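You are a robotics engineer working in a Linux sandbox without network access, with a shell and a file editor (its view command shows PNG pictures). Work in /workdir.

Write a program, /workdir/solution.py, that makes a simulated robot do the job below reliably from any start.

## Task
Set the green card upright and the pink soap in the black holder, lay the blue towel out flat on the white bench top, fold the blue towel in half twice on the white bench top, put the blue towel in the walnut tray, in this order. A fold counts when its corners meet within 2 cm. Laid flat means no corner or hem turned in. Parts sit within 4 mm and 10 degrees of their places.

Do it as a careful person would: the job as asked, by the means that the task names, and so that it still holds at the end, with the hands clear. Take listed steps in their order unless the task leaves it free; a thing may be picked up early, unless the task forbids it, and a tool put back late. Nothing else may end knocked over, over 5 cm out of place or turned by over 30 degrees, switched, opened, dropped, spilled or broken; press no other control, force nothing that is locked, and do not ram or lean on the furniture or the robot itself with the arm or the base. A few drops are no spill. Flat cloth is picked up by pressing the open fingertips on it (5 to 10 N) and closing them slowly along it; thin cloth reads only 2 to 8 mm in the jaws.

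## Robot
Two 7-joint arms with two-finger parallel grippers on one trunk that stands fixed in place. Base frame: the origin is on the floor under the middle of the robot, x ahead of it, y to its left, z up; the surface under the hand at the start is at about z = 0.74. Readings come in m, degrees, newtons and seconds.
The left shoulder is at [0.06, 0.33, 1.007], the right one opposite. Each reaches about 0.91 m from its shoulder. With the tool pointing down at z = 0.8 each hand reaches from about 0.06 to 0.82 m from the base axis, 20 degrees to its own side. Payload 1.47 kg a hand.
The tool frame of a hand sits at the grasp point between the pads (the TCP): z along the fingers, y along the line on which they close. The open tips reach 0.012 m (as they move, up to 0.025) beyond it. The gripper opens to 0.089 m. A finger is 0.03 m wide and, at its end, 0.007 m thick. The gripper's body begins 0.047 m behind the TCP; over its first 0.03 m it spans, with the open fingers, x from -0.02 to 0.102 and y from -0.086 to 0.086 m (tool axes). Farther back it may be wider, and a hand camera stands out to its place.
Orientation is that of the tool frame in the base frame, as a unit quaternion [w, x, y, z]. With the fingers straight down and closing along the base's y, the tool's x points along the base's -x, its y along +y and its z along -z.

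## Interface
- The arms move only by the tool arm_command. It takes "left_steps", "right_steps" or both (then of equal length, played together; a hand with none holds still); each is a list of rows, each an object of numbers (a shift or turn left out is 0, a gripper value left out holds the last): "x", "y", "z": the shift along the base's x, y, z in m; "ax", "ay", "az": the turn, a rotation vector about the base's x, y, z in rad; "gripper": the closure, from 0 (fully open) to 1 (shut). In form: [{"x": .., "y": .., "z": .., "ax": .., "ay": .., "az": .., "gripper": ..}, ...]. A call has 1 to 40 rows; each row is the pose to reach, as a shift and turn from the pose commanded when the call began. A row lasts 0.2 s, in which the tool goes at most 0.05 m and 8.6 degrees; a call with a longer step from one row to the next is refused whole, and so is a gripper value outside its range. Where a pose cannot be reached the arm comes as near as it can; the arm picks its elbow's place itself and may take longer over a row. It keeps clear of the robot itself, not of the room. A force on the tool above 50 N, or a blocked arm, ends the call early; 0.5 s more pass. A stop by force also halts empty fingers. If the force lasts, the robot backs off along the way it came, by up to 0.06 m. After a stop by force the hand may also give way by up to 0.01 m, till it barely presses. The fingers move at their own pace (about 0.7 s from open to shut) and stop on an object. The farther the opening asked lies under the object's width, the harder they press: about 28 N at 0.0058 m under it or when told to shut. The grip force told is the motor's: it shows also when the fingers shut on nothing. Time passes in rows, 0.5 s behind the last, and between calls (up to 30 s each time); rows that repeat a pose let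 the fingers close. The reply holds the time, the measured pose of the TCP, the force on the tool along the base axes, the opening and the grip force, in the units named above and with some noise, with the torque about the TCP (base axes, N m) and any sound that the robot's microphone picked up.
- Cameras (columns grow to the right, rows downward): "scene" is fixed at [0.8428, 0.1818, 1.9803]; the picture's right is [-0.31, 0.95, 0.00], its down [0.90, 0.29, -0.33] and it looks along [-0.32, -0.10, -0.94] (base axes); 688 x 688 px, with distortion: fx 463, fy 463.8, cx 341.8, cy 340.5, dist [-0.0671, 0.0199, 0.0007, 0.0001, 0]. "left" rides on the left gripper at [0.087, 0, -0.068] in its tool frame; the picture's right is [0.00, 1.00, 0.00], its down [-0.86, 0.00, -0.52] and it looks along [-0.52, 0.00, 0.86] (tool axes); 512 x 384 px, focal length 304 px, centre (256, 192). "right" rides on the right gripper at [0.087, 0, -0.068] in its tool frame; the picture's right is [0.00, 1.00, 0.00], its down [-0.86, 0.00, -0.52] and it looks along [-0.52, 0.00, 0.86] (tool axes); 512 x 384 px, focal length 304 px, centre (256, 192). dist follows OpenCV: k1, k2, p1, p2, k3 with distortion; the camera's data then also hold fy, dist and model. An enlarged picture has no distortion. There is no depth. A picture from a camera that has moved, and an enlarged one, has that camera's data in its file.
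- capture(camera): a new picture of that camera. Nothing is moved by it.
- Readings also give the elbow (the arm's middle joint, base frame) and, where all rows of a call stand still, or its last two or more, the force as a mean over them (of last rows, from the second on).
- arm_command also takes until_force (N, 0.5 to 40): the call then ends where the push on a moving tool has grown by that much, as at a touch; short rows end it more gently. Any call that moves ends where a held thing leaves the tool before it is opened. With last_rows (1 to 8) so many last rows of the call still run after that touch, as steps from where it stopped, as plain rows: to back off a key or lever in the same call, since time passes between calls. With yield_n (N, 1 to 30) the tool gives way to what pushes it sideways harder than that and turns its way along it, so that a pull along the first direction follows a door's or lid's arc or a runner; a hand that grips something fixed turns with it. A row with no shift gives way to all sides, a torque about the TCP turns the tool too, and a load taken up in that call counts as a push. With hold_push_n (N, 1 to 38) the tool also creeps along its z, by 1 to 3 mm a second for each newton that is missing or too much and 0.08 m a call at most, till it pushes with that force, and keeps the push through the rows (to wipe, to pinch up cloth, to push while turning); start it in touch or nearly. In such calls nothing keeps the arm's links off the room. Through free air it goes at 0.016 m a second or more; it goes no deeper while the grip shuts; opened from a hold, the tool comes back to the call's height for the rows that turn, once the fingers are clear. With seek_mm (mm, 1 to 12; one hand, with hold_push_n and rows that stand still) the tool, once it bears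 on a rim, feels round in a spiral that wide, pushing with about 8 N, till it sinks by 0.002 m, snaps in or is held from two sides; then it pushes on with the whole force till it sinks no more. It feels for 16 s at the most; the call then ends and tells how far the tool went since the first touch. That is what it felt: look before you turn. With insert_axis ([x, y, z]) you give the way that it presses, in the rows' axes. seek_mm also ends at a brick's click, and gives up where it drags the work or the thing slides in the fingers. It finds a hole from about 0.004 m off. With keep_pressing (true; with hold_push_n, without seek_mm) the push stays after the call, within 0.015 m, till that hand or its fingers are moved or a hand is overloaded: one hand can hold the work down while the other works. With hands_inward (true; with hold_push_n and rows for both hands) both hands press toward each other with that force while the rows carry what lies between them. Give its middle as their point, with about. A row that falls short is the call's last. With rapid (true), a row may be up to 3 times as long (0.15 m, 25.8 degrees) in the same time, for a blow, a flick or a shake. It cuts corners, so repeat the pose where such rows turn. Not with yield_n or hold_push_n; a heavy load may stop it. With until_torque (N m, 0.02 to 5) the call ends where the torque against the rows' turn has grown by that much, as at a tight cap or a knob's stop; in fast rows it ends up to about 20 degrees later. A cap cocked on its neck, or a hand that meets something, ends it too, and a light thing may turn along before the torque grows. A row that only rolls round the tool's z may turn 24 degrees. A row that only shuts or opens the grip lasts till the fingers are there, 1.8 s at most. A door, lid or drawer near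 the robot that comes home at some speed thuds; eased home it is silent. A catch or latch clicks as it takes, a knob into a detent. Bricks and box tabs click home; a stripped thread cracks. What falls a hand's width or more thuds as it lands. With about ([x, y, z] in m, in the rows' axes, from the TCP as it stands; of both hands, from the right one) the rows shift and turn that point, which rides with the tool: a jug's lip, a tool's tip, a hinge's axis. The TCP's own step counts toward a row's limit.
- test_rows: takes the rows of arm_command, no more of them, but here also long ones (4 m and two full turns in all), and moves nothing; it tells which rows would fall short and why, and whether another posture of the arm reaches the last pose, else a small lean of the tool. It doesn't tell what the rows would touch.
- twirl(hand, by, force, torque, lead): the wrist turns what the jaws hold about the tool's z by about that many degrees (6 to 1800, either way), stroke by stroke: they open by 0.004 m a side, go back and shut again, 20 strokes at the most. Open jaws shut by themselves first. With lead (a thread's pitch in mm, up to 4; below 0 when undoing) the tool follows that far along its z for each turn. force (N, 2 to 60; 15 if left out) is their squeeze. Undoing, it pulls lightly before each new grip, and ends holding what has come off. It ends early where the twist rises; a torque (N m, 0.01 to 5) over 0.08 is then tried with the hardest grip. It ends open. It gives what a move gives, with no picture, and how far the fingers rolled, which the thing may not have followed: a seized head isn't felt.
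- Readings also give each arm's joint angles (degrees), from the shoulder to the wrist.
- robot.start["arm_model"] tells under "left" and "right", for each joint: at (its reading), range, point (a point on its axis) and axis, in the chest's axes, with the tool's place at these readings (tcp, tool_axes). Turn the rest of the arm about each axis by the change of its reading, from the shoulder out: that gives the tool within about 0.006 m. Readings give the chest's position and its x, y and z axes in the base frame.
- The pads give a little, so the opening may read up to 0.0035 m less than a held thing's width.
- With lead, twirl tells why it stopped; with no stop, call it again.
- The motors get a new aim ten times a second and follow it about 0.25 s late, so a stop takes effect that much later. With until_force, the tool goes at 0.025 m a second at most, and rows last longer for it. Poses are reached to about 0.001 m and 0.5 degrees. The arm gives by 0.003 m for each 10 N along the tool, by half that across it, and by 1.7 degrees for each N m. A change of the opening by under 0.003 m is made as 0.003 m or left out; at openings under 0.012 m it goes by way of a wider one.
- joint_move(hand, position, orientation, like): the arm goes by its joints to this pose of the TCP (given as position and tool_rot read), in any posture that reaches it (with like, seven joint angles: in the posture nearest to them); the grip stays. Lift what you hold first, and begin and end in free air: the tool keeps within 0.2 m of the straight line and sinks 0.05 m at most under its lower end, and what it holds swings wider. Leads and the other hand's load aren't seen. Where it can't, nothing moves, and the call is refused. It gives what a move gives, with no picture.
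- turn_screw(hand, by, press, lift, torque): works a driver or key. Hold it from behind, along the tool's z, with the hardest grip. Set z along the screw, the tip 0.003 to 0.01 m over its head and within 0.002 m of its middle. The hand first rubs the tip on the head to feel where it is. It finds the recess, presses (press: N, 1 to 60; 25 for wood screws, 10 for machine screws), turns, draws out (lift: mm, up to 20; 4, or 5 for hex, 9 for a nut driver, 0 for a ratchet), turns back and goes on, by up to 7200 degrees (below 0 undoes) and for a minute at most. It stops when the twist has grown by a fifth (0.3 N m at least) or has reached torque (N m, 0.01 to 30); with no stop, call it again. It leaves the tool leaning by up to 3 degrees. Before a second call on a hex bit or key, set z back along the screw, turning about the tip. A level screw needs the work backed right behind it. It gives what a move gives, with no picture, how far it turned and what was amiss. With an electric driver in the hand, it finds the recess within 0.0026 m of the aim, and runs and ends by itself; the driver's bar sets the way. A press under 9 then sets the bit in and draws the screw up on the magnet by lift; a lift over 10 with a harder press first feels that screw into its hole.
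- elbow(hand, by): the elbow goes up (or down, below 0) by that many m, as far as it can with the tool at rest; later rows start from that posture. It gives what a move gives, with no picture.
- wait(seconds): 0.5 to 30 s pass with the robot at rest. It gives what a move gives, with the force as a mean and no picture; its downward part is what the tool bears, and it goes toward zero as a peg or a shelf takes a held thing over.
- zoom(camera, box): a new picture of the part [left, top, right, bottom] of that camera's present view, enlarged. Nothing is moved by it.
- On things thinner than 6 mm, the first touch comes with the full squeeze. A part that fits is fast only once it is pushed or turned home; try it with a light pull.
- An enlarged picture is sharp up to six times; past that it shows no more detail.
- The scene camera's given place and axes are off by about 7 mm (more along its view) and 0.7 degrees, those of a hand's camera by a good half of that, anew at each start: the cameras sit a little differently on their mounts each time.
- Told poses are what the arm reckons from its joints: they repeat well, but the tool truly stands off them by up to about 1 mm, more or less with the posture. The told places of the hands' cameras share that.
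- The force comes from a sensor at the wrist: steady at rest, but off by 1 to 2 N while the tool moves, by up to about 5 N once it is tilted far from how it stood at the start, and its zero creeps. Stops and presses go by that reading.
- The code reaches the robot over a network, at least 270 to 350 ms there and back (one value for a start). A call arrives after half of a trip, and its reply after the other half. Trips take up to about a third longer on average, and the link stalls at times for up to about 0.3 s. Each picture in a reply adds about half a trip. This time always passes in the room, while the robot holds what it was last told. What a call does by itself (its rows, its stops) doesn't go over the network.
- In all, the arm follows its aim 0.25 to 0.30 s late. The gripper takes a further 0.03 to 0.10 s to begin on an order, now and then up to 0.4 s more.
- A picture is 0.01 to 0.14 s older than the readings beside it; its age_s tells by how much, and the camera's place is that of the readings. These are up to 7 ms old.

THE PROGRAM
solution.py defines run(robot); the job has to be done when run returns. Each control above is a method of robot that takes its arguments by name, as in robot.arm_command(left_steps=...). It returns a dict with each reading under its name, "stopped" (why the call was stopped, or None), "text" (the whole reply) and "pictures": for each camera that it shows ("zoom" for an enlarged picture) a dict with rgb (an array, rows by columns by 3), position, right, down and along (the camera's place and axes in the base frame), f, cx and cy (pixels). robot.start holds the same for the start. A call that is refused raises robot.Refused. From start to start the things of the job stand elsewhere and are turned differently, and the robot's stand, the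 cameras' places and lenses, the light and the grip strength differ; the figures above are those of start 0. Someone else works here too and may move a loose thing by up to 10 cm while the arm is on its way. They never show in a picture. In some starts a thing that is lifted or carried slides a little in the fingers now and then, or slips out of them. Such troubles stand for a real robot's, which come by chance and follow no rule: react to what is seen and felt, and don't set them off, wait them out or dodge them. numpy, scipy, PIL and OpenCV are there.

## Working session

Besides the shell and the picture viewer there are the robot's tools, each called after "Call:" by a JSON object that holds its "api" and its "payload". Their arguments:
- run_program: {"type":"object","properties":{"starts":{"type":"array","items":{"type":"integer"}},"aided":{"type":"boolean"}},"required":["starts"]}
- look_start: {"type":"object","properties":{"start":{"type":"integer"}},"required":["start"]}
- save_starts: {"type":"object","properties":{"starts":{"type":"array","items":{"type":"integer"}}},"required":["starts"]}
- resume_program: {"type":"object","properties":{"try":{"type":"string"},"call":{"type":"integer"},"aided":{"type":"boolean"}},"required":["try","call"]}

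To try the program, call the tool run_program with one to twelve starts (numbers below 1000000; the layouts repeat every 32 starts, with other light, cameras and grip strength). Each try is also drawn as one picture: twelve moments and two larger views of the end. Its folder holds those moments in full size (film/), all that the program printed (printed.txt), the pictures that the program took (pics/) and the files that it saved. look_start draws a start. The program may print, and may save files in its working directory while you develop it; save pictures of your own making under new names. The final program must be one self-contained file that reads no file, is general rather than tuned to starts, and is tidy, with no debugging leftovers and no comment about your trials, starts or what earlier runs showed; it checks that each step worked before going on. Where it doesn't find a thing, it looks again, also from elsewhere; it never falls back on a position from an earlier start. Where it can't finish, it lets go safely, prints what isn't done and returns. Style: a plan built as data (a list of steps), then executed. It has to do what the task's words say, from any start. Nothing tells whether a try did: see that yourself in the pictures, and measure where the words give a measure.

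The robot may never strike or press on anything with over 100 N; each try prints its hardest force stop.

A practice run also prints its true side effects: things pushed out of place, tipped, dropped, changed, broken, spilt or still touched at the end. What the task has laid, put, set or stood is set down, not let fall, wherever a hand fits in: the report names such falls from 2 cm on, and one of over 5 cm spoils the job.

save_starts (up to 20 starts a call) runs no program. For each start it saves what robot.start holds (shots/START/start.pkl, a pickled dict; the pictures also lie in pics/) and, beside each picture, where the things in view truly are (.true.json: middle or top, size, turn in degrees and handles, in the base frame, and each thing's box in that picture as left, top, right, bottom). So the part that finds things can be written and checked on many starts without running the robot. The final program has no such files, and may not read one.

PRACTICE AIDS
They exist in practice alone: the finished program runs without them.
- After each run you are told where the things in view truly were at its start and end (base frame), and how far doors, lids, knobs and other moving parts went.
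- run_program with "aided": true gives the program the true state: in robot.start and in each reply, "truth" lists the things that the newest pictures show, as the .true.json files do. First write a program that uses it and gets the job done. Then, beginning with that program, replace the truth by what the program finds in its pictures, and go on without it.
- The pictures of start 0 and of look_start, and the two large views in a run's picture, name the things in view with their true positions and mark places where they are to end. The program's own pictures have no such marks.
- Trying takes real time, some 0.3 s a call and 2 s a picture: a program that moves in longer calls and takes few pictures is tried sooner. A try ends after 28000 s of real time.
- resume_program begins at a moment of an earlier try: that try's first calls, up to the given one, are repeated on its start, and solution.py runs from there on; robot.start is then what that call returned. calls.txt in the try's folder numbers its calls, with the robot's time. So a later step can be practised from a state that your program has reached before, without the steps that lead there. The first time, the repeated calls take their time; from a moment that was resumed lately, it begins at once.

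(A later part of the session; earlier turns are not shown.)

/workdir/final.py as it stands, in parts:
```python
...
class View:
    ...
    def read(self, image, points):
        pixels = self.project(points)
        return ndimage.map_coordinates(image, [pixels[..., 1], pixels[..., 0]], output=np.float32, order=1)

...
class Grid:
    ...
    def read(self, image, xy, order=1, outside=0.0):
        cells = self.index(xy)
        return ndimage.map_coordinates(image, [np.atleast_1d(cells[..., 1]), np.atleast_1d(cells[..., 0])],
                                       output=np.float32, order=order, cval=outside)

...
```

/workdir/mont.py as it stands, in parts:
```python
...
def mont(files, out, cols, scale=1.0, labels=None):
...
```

View /workdir/v/b.png

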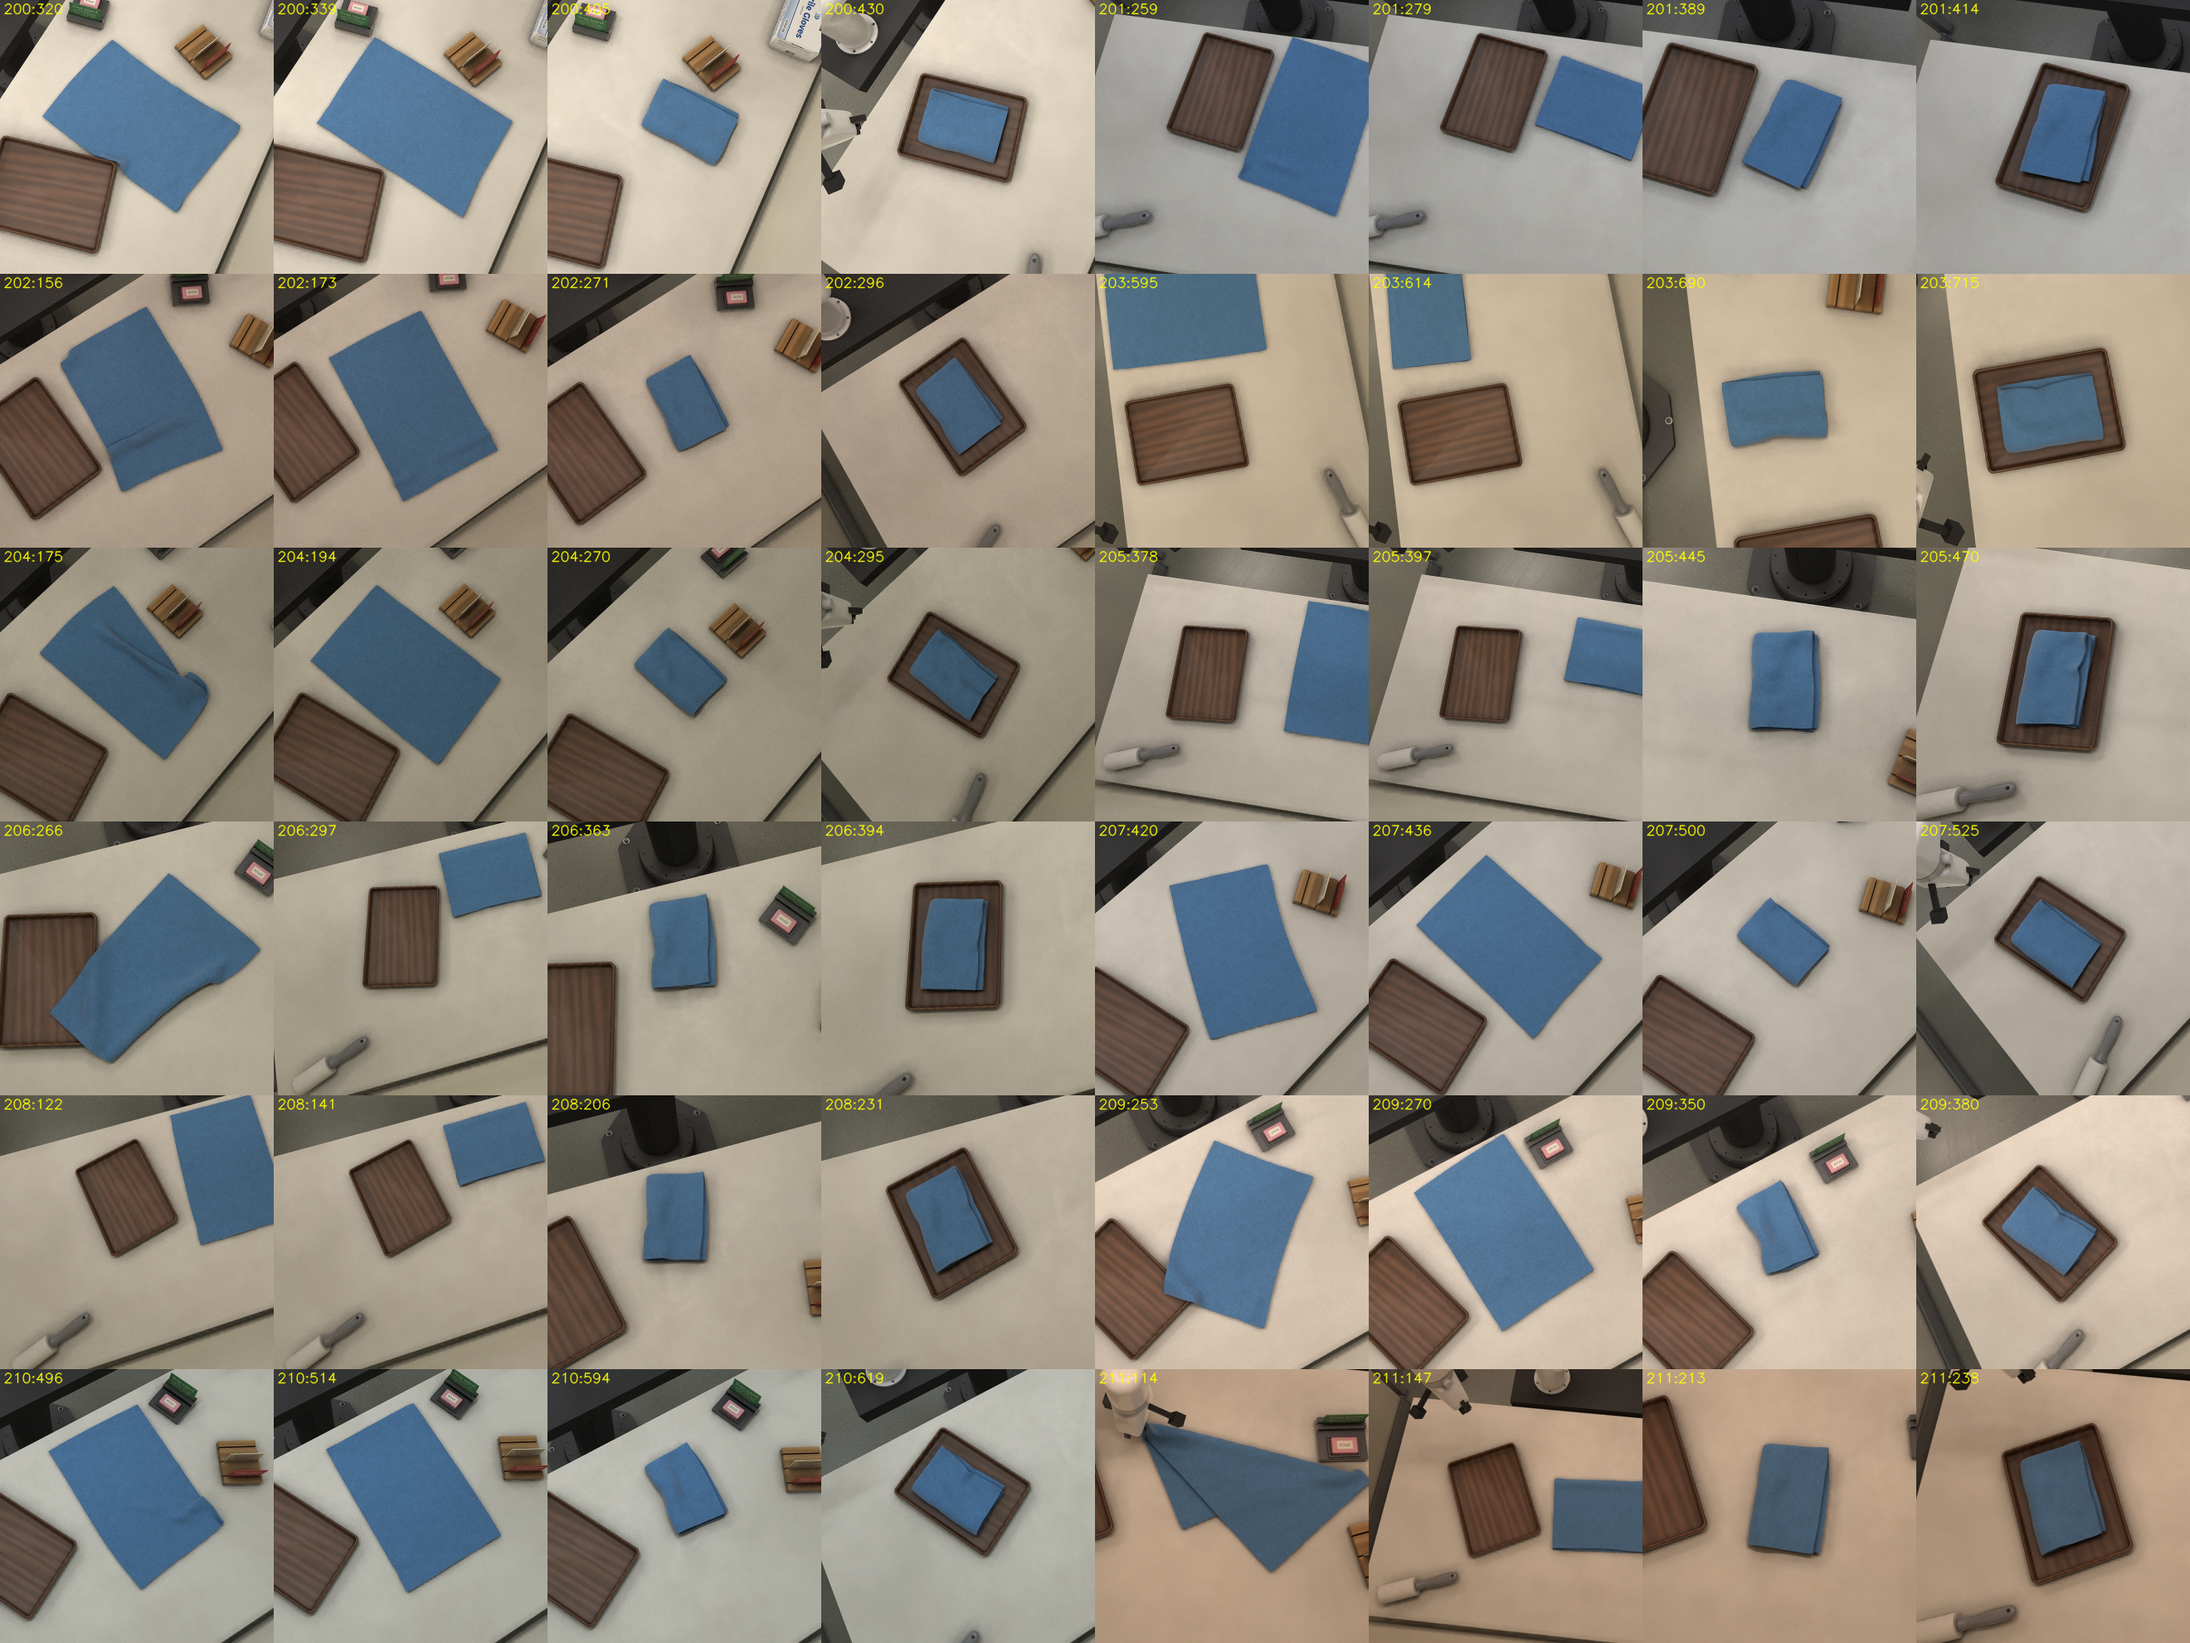

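View /workdir/v/a.png

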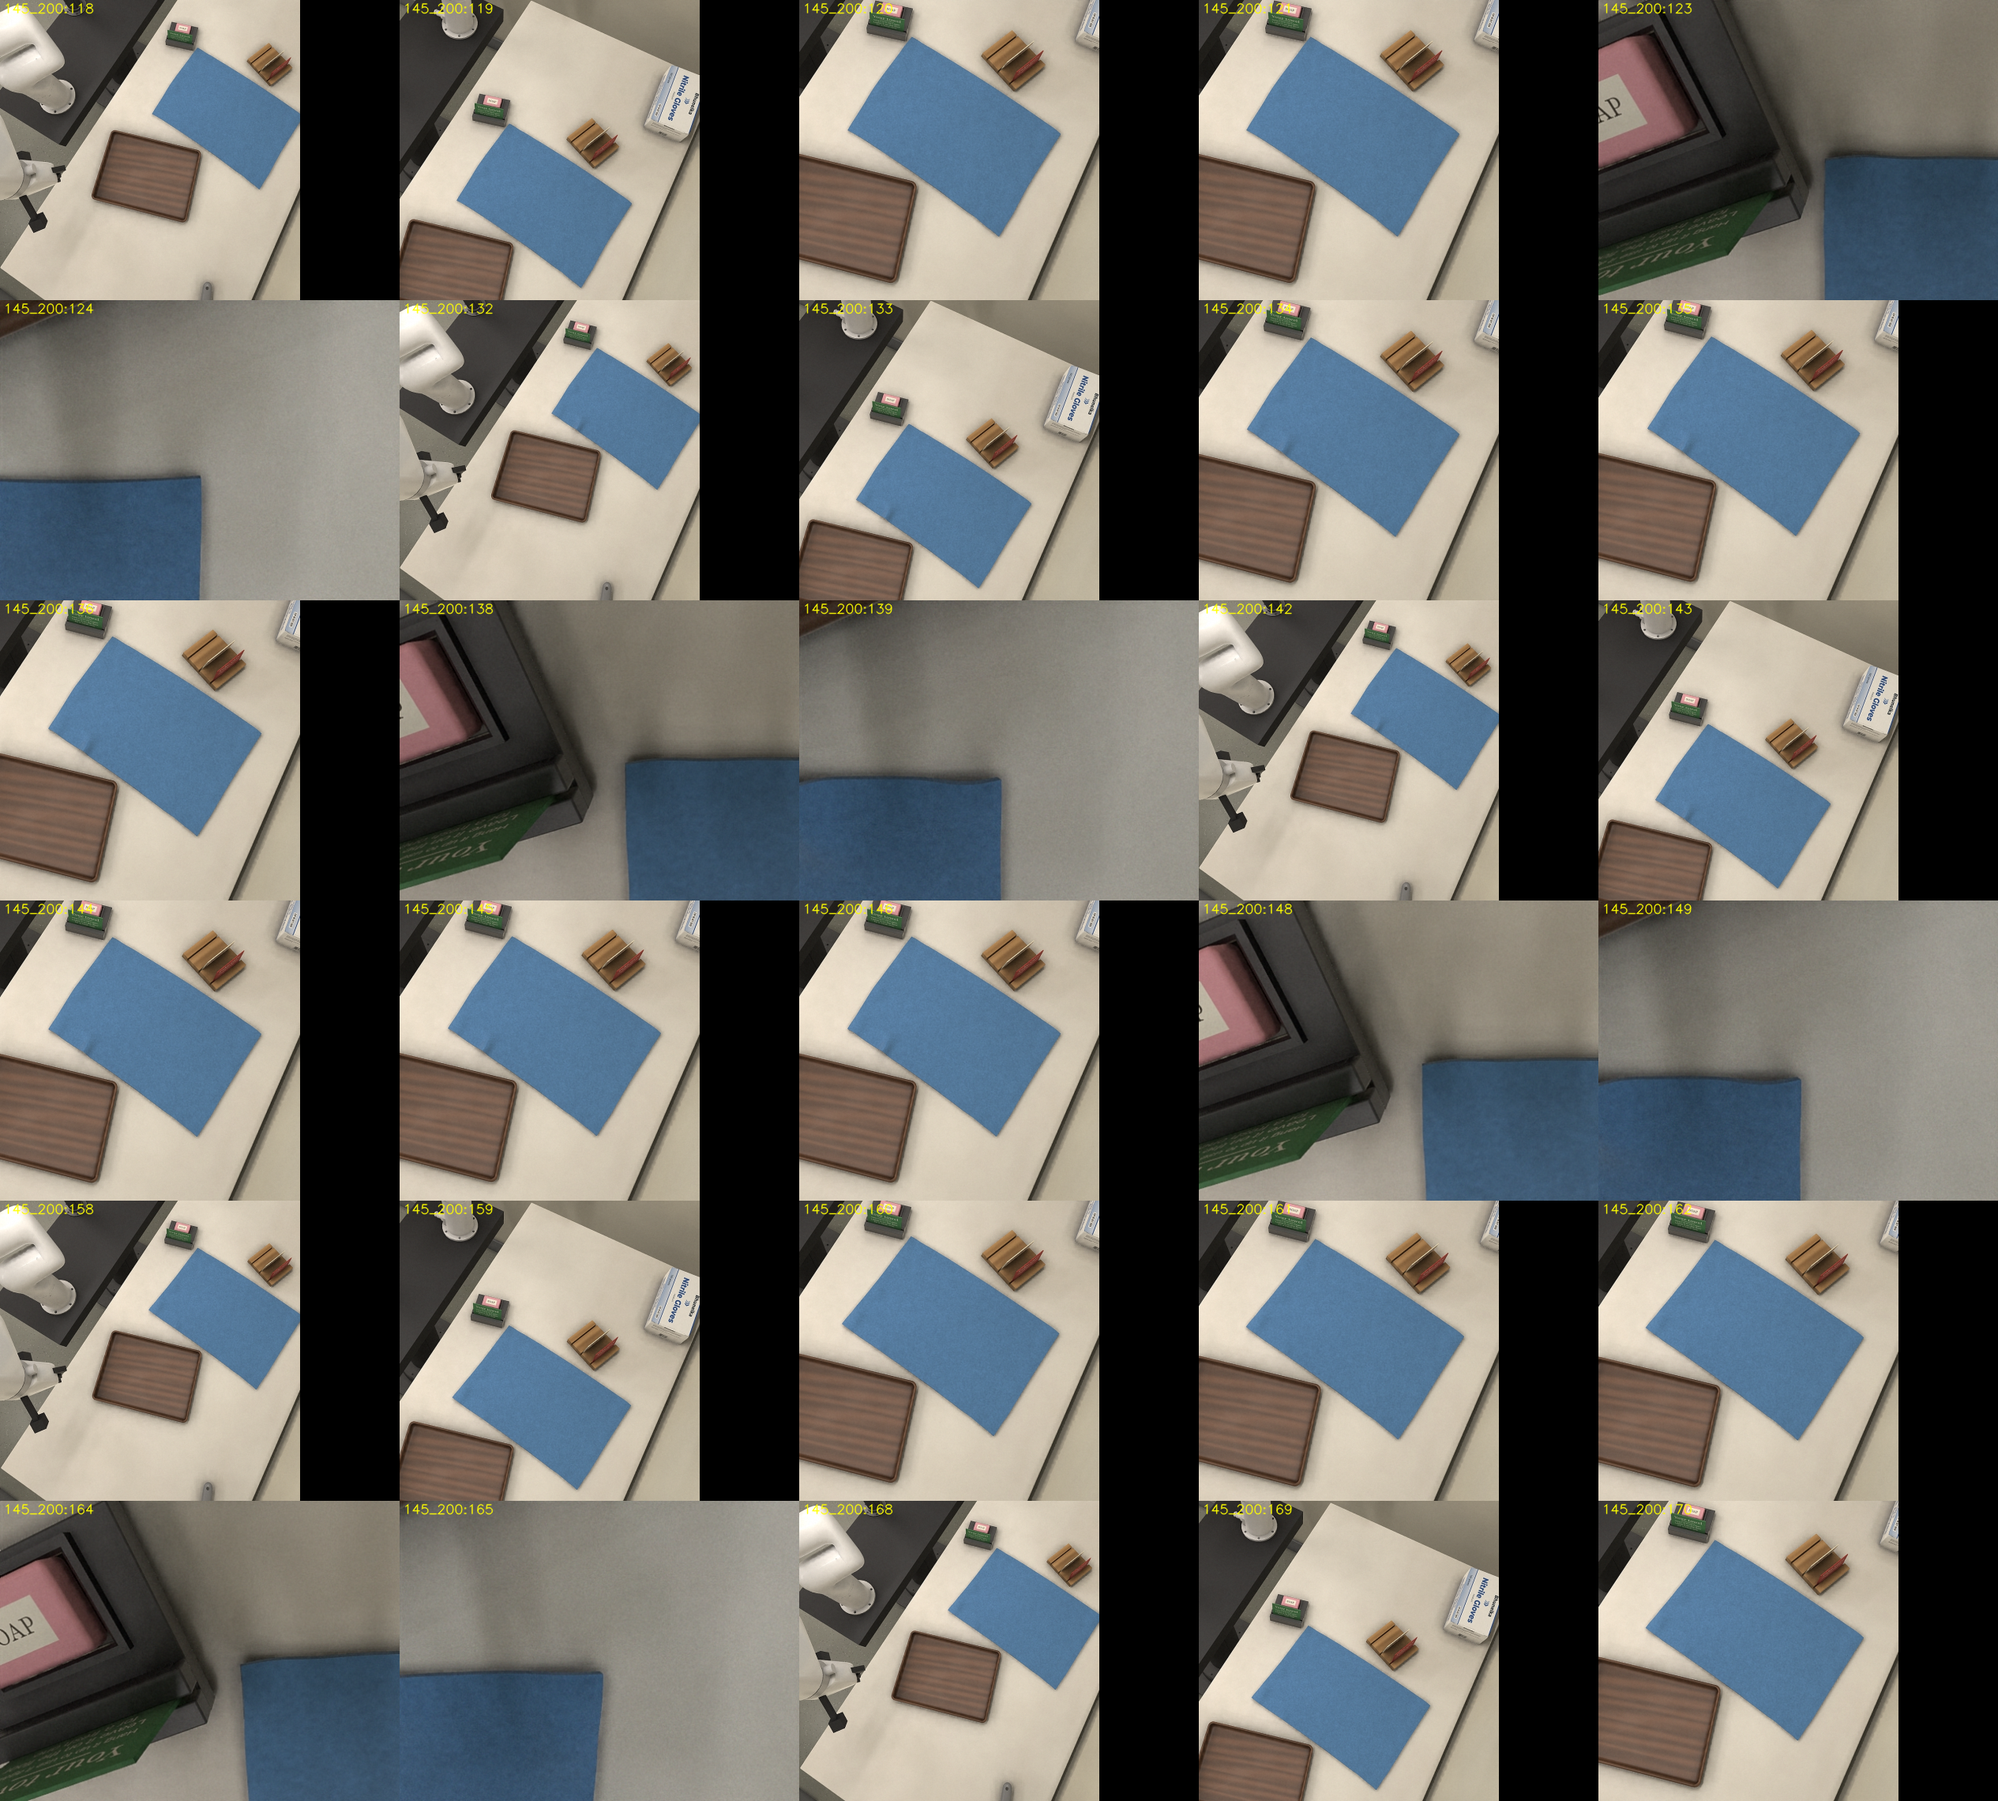

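```bash
cd /workdir; cat > st.py <<'EOF'
import sys,glob,re,json
from mont import *
run=sys.argv[1]; ims=[]; names=[]
for d in sorted(glob.glob(f'runs/{run}_start*')):
    L=[(int(l.split()[0]),float(l.split()[1]),l.split()[-1]) for l in open(d+'/calls.txt')]
    calls=[c for c,t,k in L if k in('zoom','capture')]
    fs=dict(zip(calls,[f for f in sorted(glob.glob(d+'/pics/*.png'),key=lambda f:int(f.split('/')[-1].split('_')[0])) if '/000_' not in f]))
    P=open(d+'/printed.txt').read()
    for w,k in (('out flat',2),('in half\n',2)):
        ts=re.findall(r'(\d+) s, done: [^\n]*'+w,P)
        if not ts: ims.append(np.zeros((10,10,3),np.uint8)); names.append('none'); continue
        t=int(ts[-1])+0.6; i=max(i for i,(c,tt,kk) in enumerate(L) if tt<=t and c not in fs)
        c=L[i+1+k][0]; ims.append(cv2.imread(fs[c])); names.append(f'{d[-3:]}:{c}')
ims=[cv2.resize(i,(400,400),interpolation=cv2.INTER_AREA) for i in ims]
mont(ims,'v/b.png',6,1,names)
EOF
python3 st.py 145; python3 pc.py 420 4 145_201:378-419; cat src/i_flat.py
```

```text
145_201 160 160


# ---------------------------------------------------------------- laying the towel out

class Spreader:
    """Lays the towel out flat: it finds its way to the two corners of a short hem, lifts them and draws the rest out."""

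    SHORT, LONG = 0.31, 0.44   # the most that the grips on a short and on a long hem are apart
    HALF = np.array([LENGTH, WIDTH]) / 2

    def __init__(self, cloth):
        self.cloth, self.rig, self.station = cloth, cloth.rig, cloth.station
        self.twists = cycle((0, 70, -70, 180))
        self.doubts, self.failed = {}, []
        self.room = self.site = self.trails = self.anchor = None

    def choose_site(self):
        self.room = Room(self.station)
        self.trails = {h: self.trail_site(h) for h in HANDS}
        reaches = [(h, (end * (LENGTH / 2 - 0.04), SIDE[h] * 0.13), limit) for h in HANDS for end, limit in ((1, 0.82), (-1, 0.72))]
        cost, self.site = self.room.site(LENGTH, [WIDTH], reaches)
        log('  flat site', round(cost, 2), self.site.origin[:2].round(2), round(self.site.yaw))  # DEV

    def trail_site(self, anchor):
        """Where one hand can draw the towel out behind it so that the other gets at its corners, after the cost."""
        free = other(anchor)
        reaches = [(anchor, (0.21, 0.0), 0.68), (anchor, (-0.25, 0.0), 0.8), (free, (0.2, 0.0), 0.76), (free, (0.02, 0.0), 0.72)]
        pairs = [{anchor: (-0.25, 0.0), free: point} for point in ((0.02, 0.06), (0.02, -0.06), (0.2, 0.0))]
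        return self.room.site(0.52, [0.1, 0.24, 0.24], reaches, pairs, range(-180, 180, 10), 0.09)

    def wide_site(self, anchor, span):
        """Where the hands can lay a long hem or a diagonal so that the free hand then gets at the next corner, after the cost."""
        widths, options = [0.24 if span > self.LONG else span + 0.04, span + 0.04], []
        for way in (-1, 1):
            ends = [{h: (x, SIDE[h] * way * span / 2) for h in HANDS} for x in (-0.19, 0.13)]
            corner = (-0.1, SIDE[anchor] * way * (widths[0] / 2 - 0.02))
            reaches = [(h, end[h], limit) for h in HANDS for end, limit in zip(ends, (0.85, 0.8))] + [(other(anchor), corner, 0.77)]
            yaws = np.arange(-60, 61, 10) + 90 * (1 - way)
            bare = [corner, ends[1][anchor]] if span < self.LONG else [corner]
            cost, site = self.room.site(0.29, widths, reaches, ends + [{**ends[1], other(anchor): corner}], yaws, bare=bare)
            options.append((cost + 2.5 * (way > 0 and span > self.LONG), site))   # a diagonal opens better when it trails away
        return min(options, key=lambda option: option[0])

    def cost(self, hand, corner, along):
        tried = sum(np.linalg.norm(place - corner.tip) < 0.012 for place in self.failed)
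        return self.cloth.approach(hand, Pinch.at(corner, along))[0] + corner.doubt + 3 * tried

    def take(self, corners, hems):
        self.anchor = next(iter(self.cloth.holding), None)
        self.failed += [corner.tip for corner in corners.values()]
        self.doubts.update({h: corner.doubt for h, corner in corners.items()})
        self.doubts.update({h: corner.doubt for h, corner in self.cloth.take_corners(corners, hems).items()})
        self.cloth.raise_grips()
        self.failed.clear()
        dev_held(self.cloth)  # DEV

    def take_pair(self, outline):
        """Takes two free corners, if there are such; best those that a whole short hem joins."""
        options = []
        for left, right in product([c for c in outline.corners if c.doubt < 2.5], repeat=2):
            span, along = np.linalg.norm(right.tip - left.tip), unit(right.tip - left.tip)
            if span > 0.19 and along[1] < 0.4:
                corners, hems = {"left": left, "right": right}, {"left": along, "right": -along}
                cost = (sum(self.cost(h, corners[h], hems[h]) + corners[h].doubt + 10 * (1 - (corners[h].edges @ hems[h]).max())
                            for h in HANDS) + 3 * (1 + along[1]) + 80 * max(0.28 - span, 0) + 3 * (span > self.SHORT)
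                        + self.cloth.crowding({h: Pinch.at(corners[h], hems[h]) for h in HANDS}))
                options += [(cost + 8 * (span > self.SHORT), corners, hems)] * int(cost < 16)
                log('  pair', round(cost, 1), round(span, 2))  # DEV
        if options:
            self.take(*min(options, key=lambda option: option[0])[1:])
        return bool(options)

    def handicap(self, hand):
        """How much worse this hand is placed than the other to draw the towel out."""
        return 2 * max(self.trails[hand][0] - self.trails[other(hand)][0], 0)

    def take_on_top(self, pinches):
        """Makes the handiest of these pinches on top of the heap. Returns the hand."""
        options = [(*self.cloth.approach(h, pinch), h, pinch) for h in HANDS for pinch in pinches]
        _, facing, hand, pinch = min(options, key=lambda option: option[0] + self.handicap(option[2]))
        self.cloth.hover({hand: pinch}, {hand: facing})
        self.cloth.pinch({hand: pinch}, {hand: facing}, feel=True)
        return hand

    def peel(self):
        """Takes the top layer alone at the open corner of a folded towel."""
        self.cloth.layered = False
        corner = self.cloth.sheet(TOP + 0.012)[1][3]
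        tip = self.cloth.layers("scene", corner, TOP + 0.015)[0]
        hand = self.take_on_top([Pinch(tip + 0.02 * hem + 0.026 * side, hem, 0.04, 5.0) for hem, side in permutations(corner.edges)])
        self.doubts[hand] = 1.0
        self.cloth.raise_grips()
        dev_held(self.cloth)  # DEV

    def take_first(self, outline):
        """Takes a free corner, if there is one."""
        options = [(self.cost(h, c, hem) + self.handicap(h), h, c, hem) for h in HANDS for c in outline.corners for hem in c.edges]
        cost, hand, corner, hem = min(options, key=lambda option: option[0], default=(99, None, None, None))
        if cost < 10:
            self.take({hand: corner}, {hand: hem})
        return cost < 10

    def take_second(self, outline, reach=1.0, limit=17):
        """Takes another corner with the free hand, best one that a short hem joins to the held one."""
        anchor, = self.cloth.holding
        hand, held, options = other(anchor), self.rig.position(anchor)[:2], []
        for corner in outline.corners:
            span = np.linalg.norm(held - corner.tip)
            for hem in corner.edges if 0.16 < span < reach and corner.doubt < 5 else []:
                joined = hem @ unit(held - corner.tip) > 0.85
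                cost = corner.doubt + 2 * (not joined) + 4 * (span > self.SHORT) + 60 * max(0.225 - span, 0)
                options.append((cost + self.cost(hand, corner, hem), corner, hem))
        cost, corner, hem = min(options, key=lambda option: option[0], default=(99, None, None))
        dev_trail(self.cloth, outline, 'second')  # DEV
        log('  second', round(cost, 1), np.round([o[0] for o in options], 1))  # DEV
        if cost < limit:
            self.take({hand: corner}, {hand: hem})
        return cost < limit

    def haul(self, outline):
        """Draws the heap to where both hands get at it, and so also changes its shape."""
        goal = self.room.site(0.34, [0.3], [(h, (0.1, 0.0), 0.68) for h in HANDS])[1].origin[:2]
        depth = ndimage.distance_transform_edt(outline.mask) * outline.grid.cell
        places = outline.grid.places((depth > 0.025) & (depth < 0.035))
        middle = outline.points.mean(0)
        way = goal - middle if np.linalg.norm(goal - middle) > 0.05 else direction(np.random.uniform(0, 360)) * 0.08
        hand = self.take_on_top([Pinch(places[np.argmax(places @ way)], direction(angle), 0.06) for angle in (0, 45, 90, 135)])
        pose = self.rig.pose(hand).but(lean=(0.0, 0.0))
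        self.rig.go({hand: [self.rig.leaning(hand, pose.but(at_height(way * share, 0.0), z=TOP + z))
                            for share, z in ((0.1, 0.07), (0.9, 0.07), (1.0, 0.03))]}, 0.15)
        self.cloth.let_go([hand])

    def trail(self):
        """Lets the towel hang from one corner and draws it out over the bench."""
        anchor, = self.cloth.holding
        site = self.trails[anchor][1]
        self.cloth.park()
        self.cloth.raise_grips()
        self.cloth.carry(site, [(0.21, 0.55), (0.2, 0.5), (-0.2, 0.08), (-0.25, 0.04)], twist=next(self.twists) * -SIDE[anchor])
        self.cloth.centre = site.origin[:2]

    def hang(self):
        """Lifts the two held corners and finds out how far apart they are."""
        start = max(-0.29, 0.2 - self.site.origin[0])
        self.cloth.carry(self.site, [(-0.1, 0.3), (start, 0.46)], float(np.clip(self.cloth.edge()[2] - 0.02, 0.2, 0.36)))
        return self.cloth.stretch(0.5)

    def lay_wide(self, span):
        """Lays a long hem or a diagonal down, so that the other corners show. Keeps one end of all but a whole long hem."""
        sites = {h: self.wide_site(h, span) for h in HANDS}
        kept = min(HANDS, key=lambda h: sites[h][0] + self.doubts[h] + 2 * (h == self.anchor))
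        log('  wide', kept, self.anchor, {h: (round(c, 1), s.origin[:2].round(2).tolist(), round(s.yaw)) for h, (c, s) in sites.items()})  # DEV
        site, drop = sites[kept][1], 0.27 if span < self.LONG else 0.23
        stops = [(-0.17, 0.4), (-0.19, drop + 0.01), (-0.1, drop - 0.025), (-0.04, drop - 0.08), (0.09, 0.06), (0.13, 0.016)]
        self.cloth.carry(site, stops, span - 0.01)
        self.cloth.centre = site.origin[:2]
        if 0.35 < span < 0.42:
            return self.cloth.sweep_off({h: site.axes[:, 0] for h in HANDS})
        self.cloth.let_go([other(kept)])
        outline = self.cloth.look()
        spare = sum(corner.doubt < 1 for corner in outline.corners) > 1
        if not self.take_second(outline, self.SHORT, 7 if spare else 14) and (spare or self.handicap(kept) > 4):
            self.cloth.let_go([kept])

    def draw_out(self, span):
        """Draws the towel, held by a short hem, away from the robot onto the bench; its lower hem meets the top trailing."""
        ways = {h: self.site.axes[:, 0] for h in HANDS}
        if span < 0.25 and self.anchor:   # the older grip lies across the long hem
            self.cloth.holding[self.anchor] -= 90 * SIDE[self.anchor]
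            ways[self.anchor] = SIDE[self.anchor] * self.site.axes[:, 1]
            log('  turned', self.anchor)  # DEV
        start, end = self.site.inward(self.cloth.edge()[0])[0], LENGTH / 2 - 0.045
        stops = [(start + 0.01, 0.43), (start + 0.12, 0.395), (start + 0.2, 0.33), (end - 0.05, 0.06), (end, 0.014)]
        self.cloth.carry(self.site, stops, span - 0.006)
        self.cloth.sweep_off(ways)
        self.cloth.centre, self.cloth.yaw = self.site.origin[:2], wrap(self.site.yaw, 180)

    def advance(self):
        """One move towards a flat towel, by what the hands hold. Returns whether it ended with the towel drawn out."""
        if self.cloth.layered:
            self.peel()
        elif not self.cloth.holding:
            outline = self.cloth.look()
            if not self.take_pair(outline) and not self.take_first(outline):
                self.haul(outline)
        elif len(self.cloth.holding) == 1:
            self.trail()
            self.take_second(self.cloth.look())
        else:
            span = self.hang()
            if span < 0.285:
                self.draw_out(span)
                return True
            self.lay_wide(span)
        return False

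    def lies_flat(self):
        outline, corners = self.cloth.sheet(TOP + 0.005)
        tips = np.array([corner.tip for corner in corners])
        spans = np.linalg.norm(tips[[0, 1, 2, 3, 0, 1]] - tips[[1, 2, 3, 0, 2, 3]], axis=1)
        full = np.array([WIDTH, LENGTH] * 2 + [math.hypot(WIDTH, LENGTH)] * 2)
        scale = np.clip(np.median(spans / full), 0.985, 1.015)
        filled = outline.area / cv2.contourArea(tips.astype(np.float32))
        log('  flat?', ((spans / scale - full) * 1000).round(), round(scale, 3), round(filled, 3))  # DEV
        dev_measure(self, tips)  # DEV
        return np.all(np.abs(spans / scale - full) < 0.015) and 0.96 < filled < 1.04

    def spread(self):
        self.choose_site()
        if self.cloth.make_room(self.site.outward(self.station.level_points(-self.HALF, self.HALF) - UP * TOP)[:, :2], 0.022):
            self.choose_site()
        troubles = 0
        for _ in range(12):
            try:
                if self.advance():
                    return
                troubles = 0
            except Trouble as trouble:
                show(self.rig, f'trouble {trouble}')  # DEV
                troubles += 1
                self.cloth.let_go(self.cloth.empty_hands())
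                if troubles > 1:
                    self.cloth.put_down()
        raise Trouble("no short hem of the towel could be taken")
```

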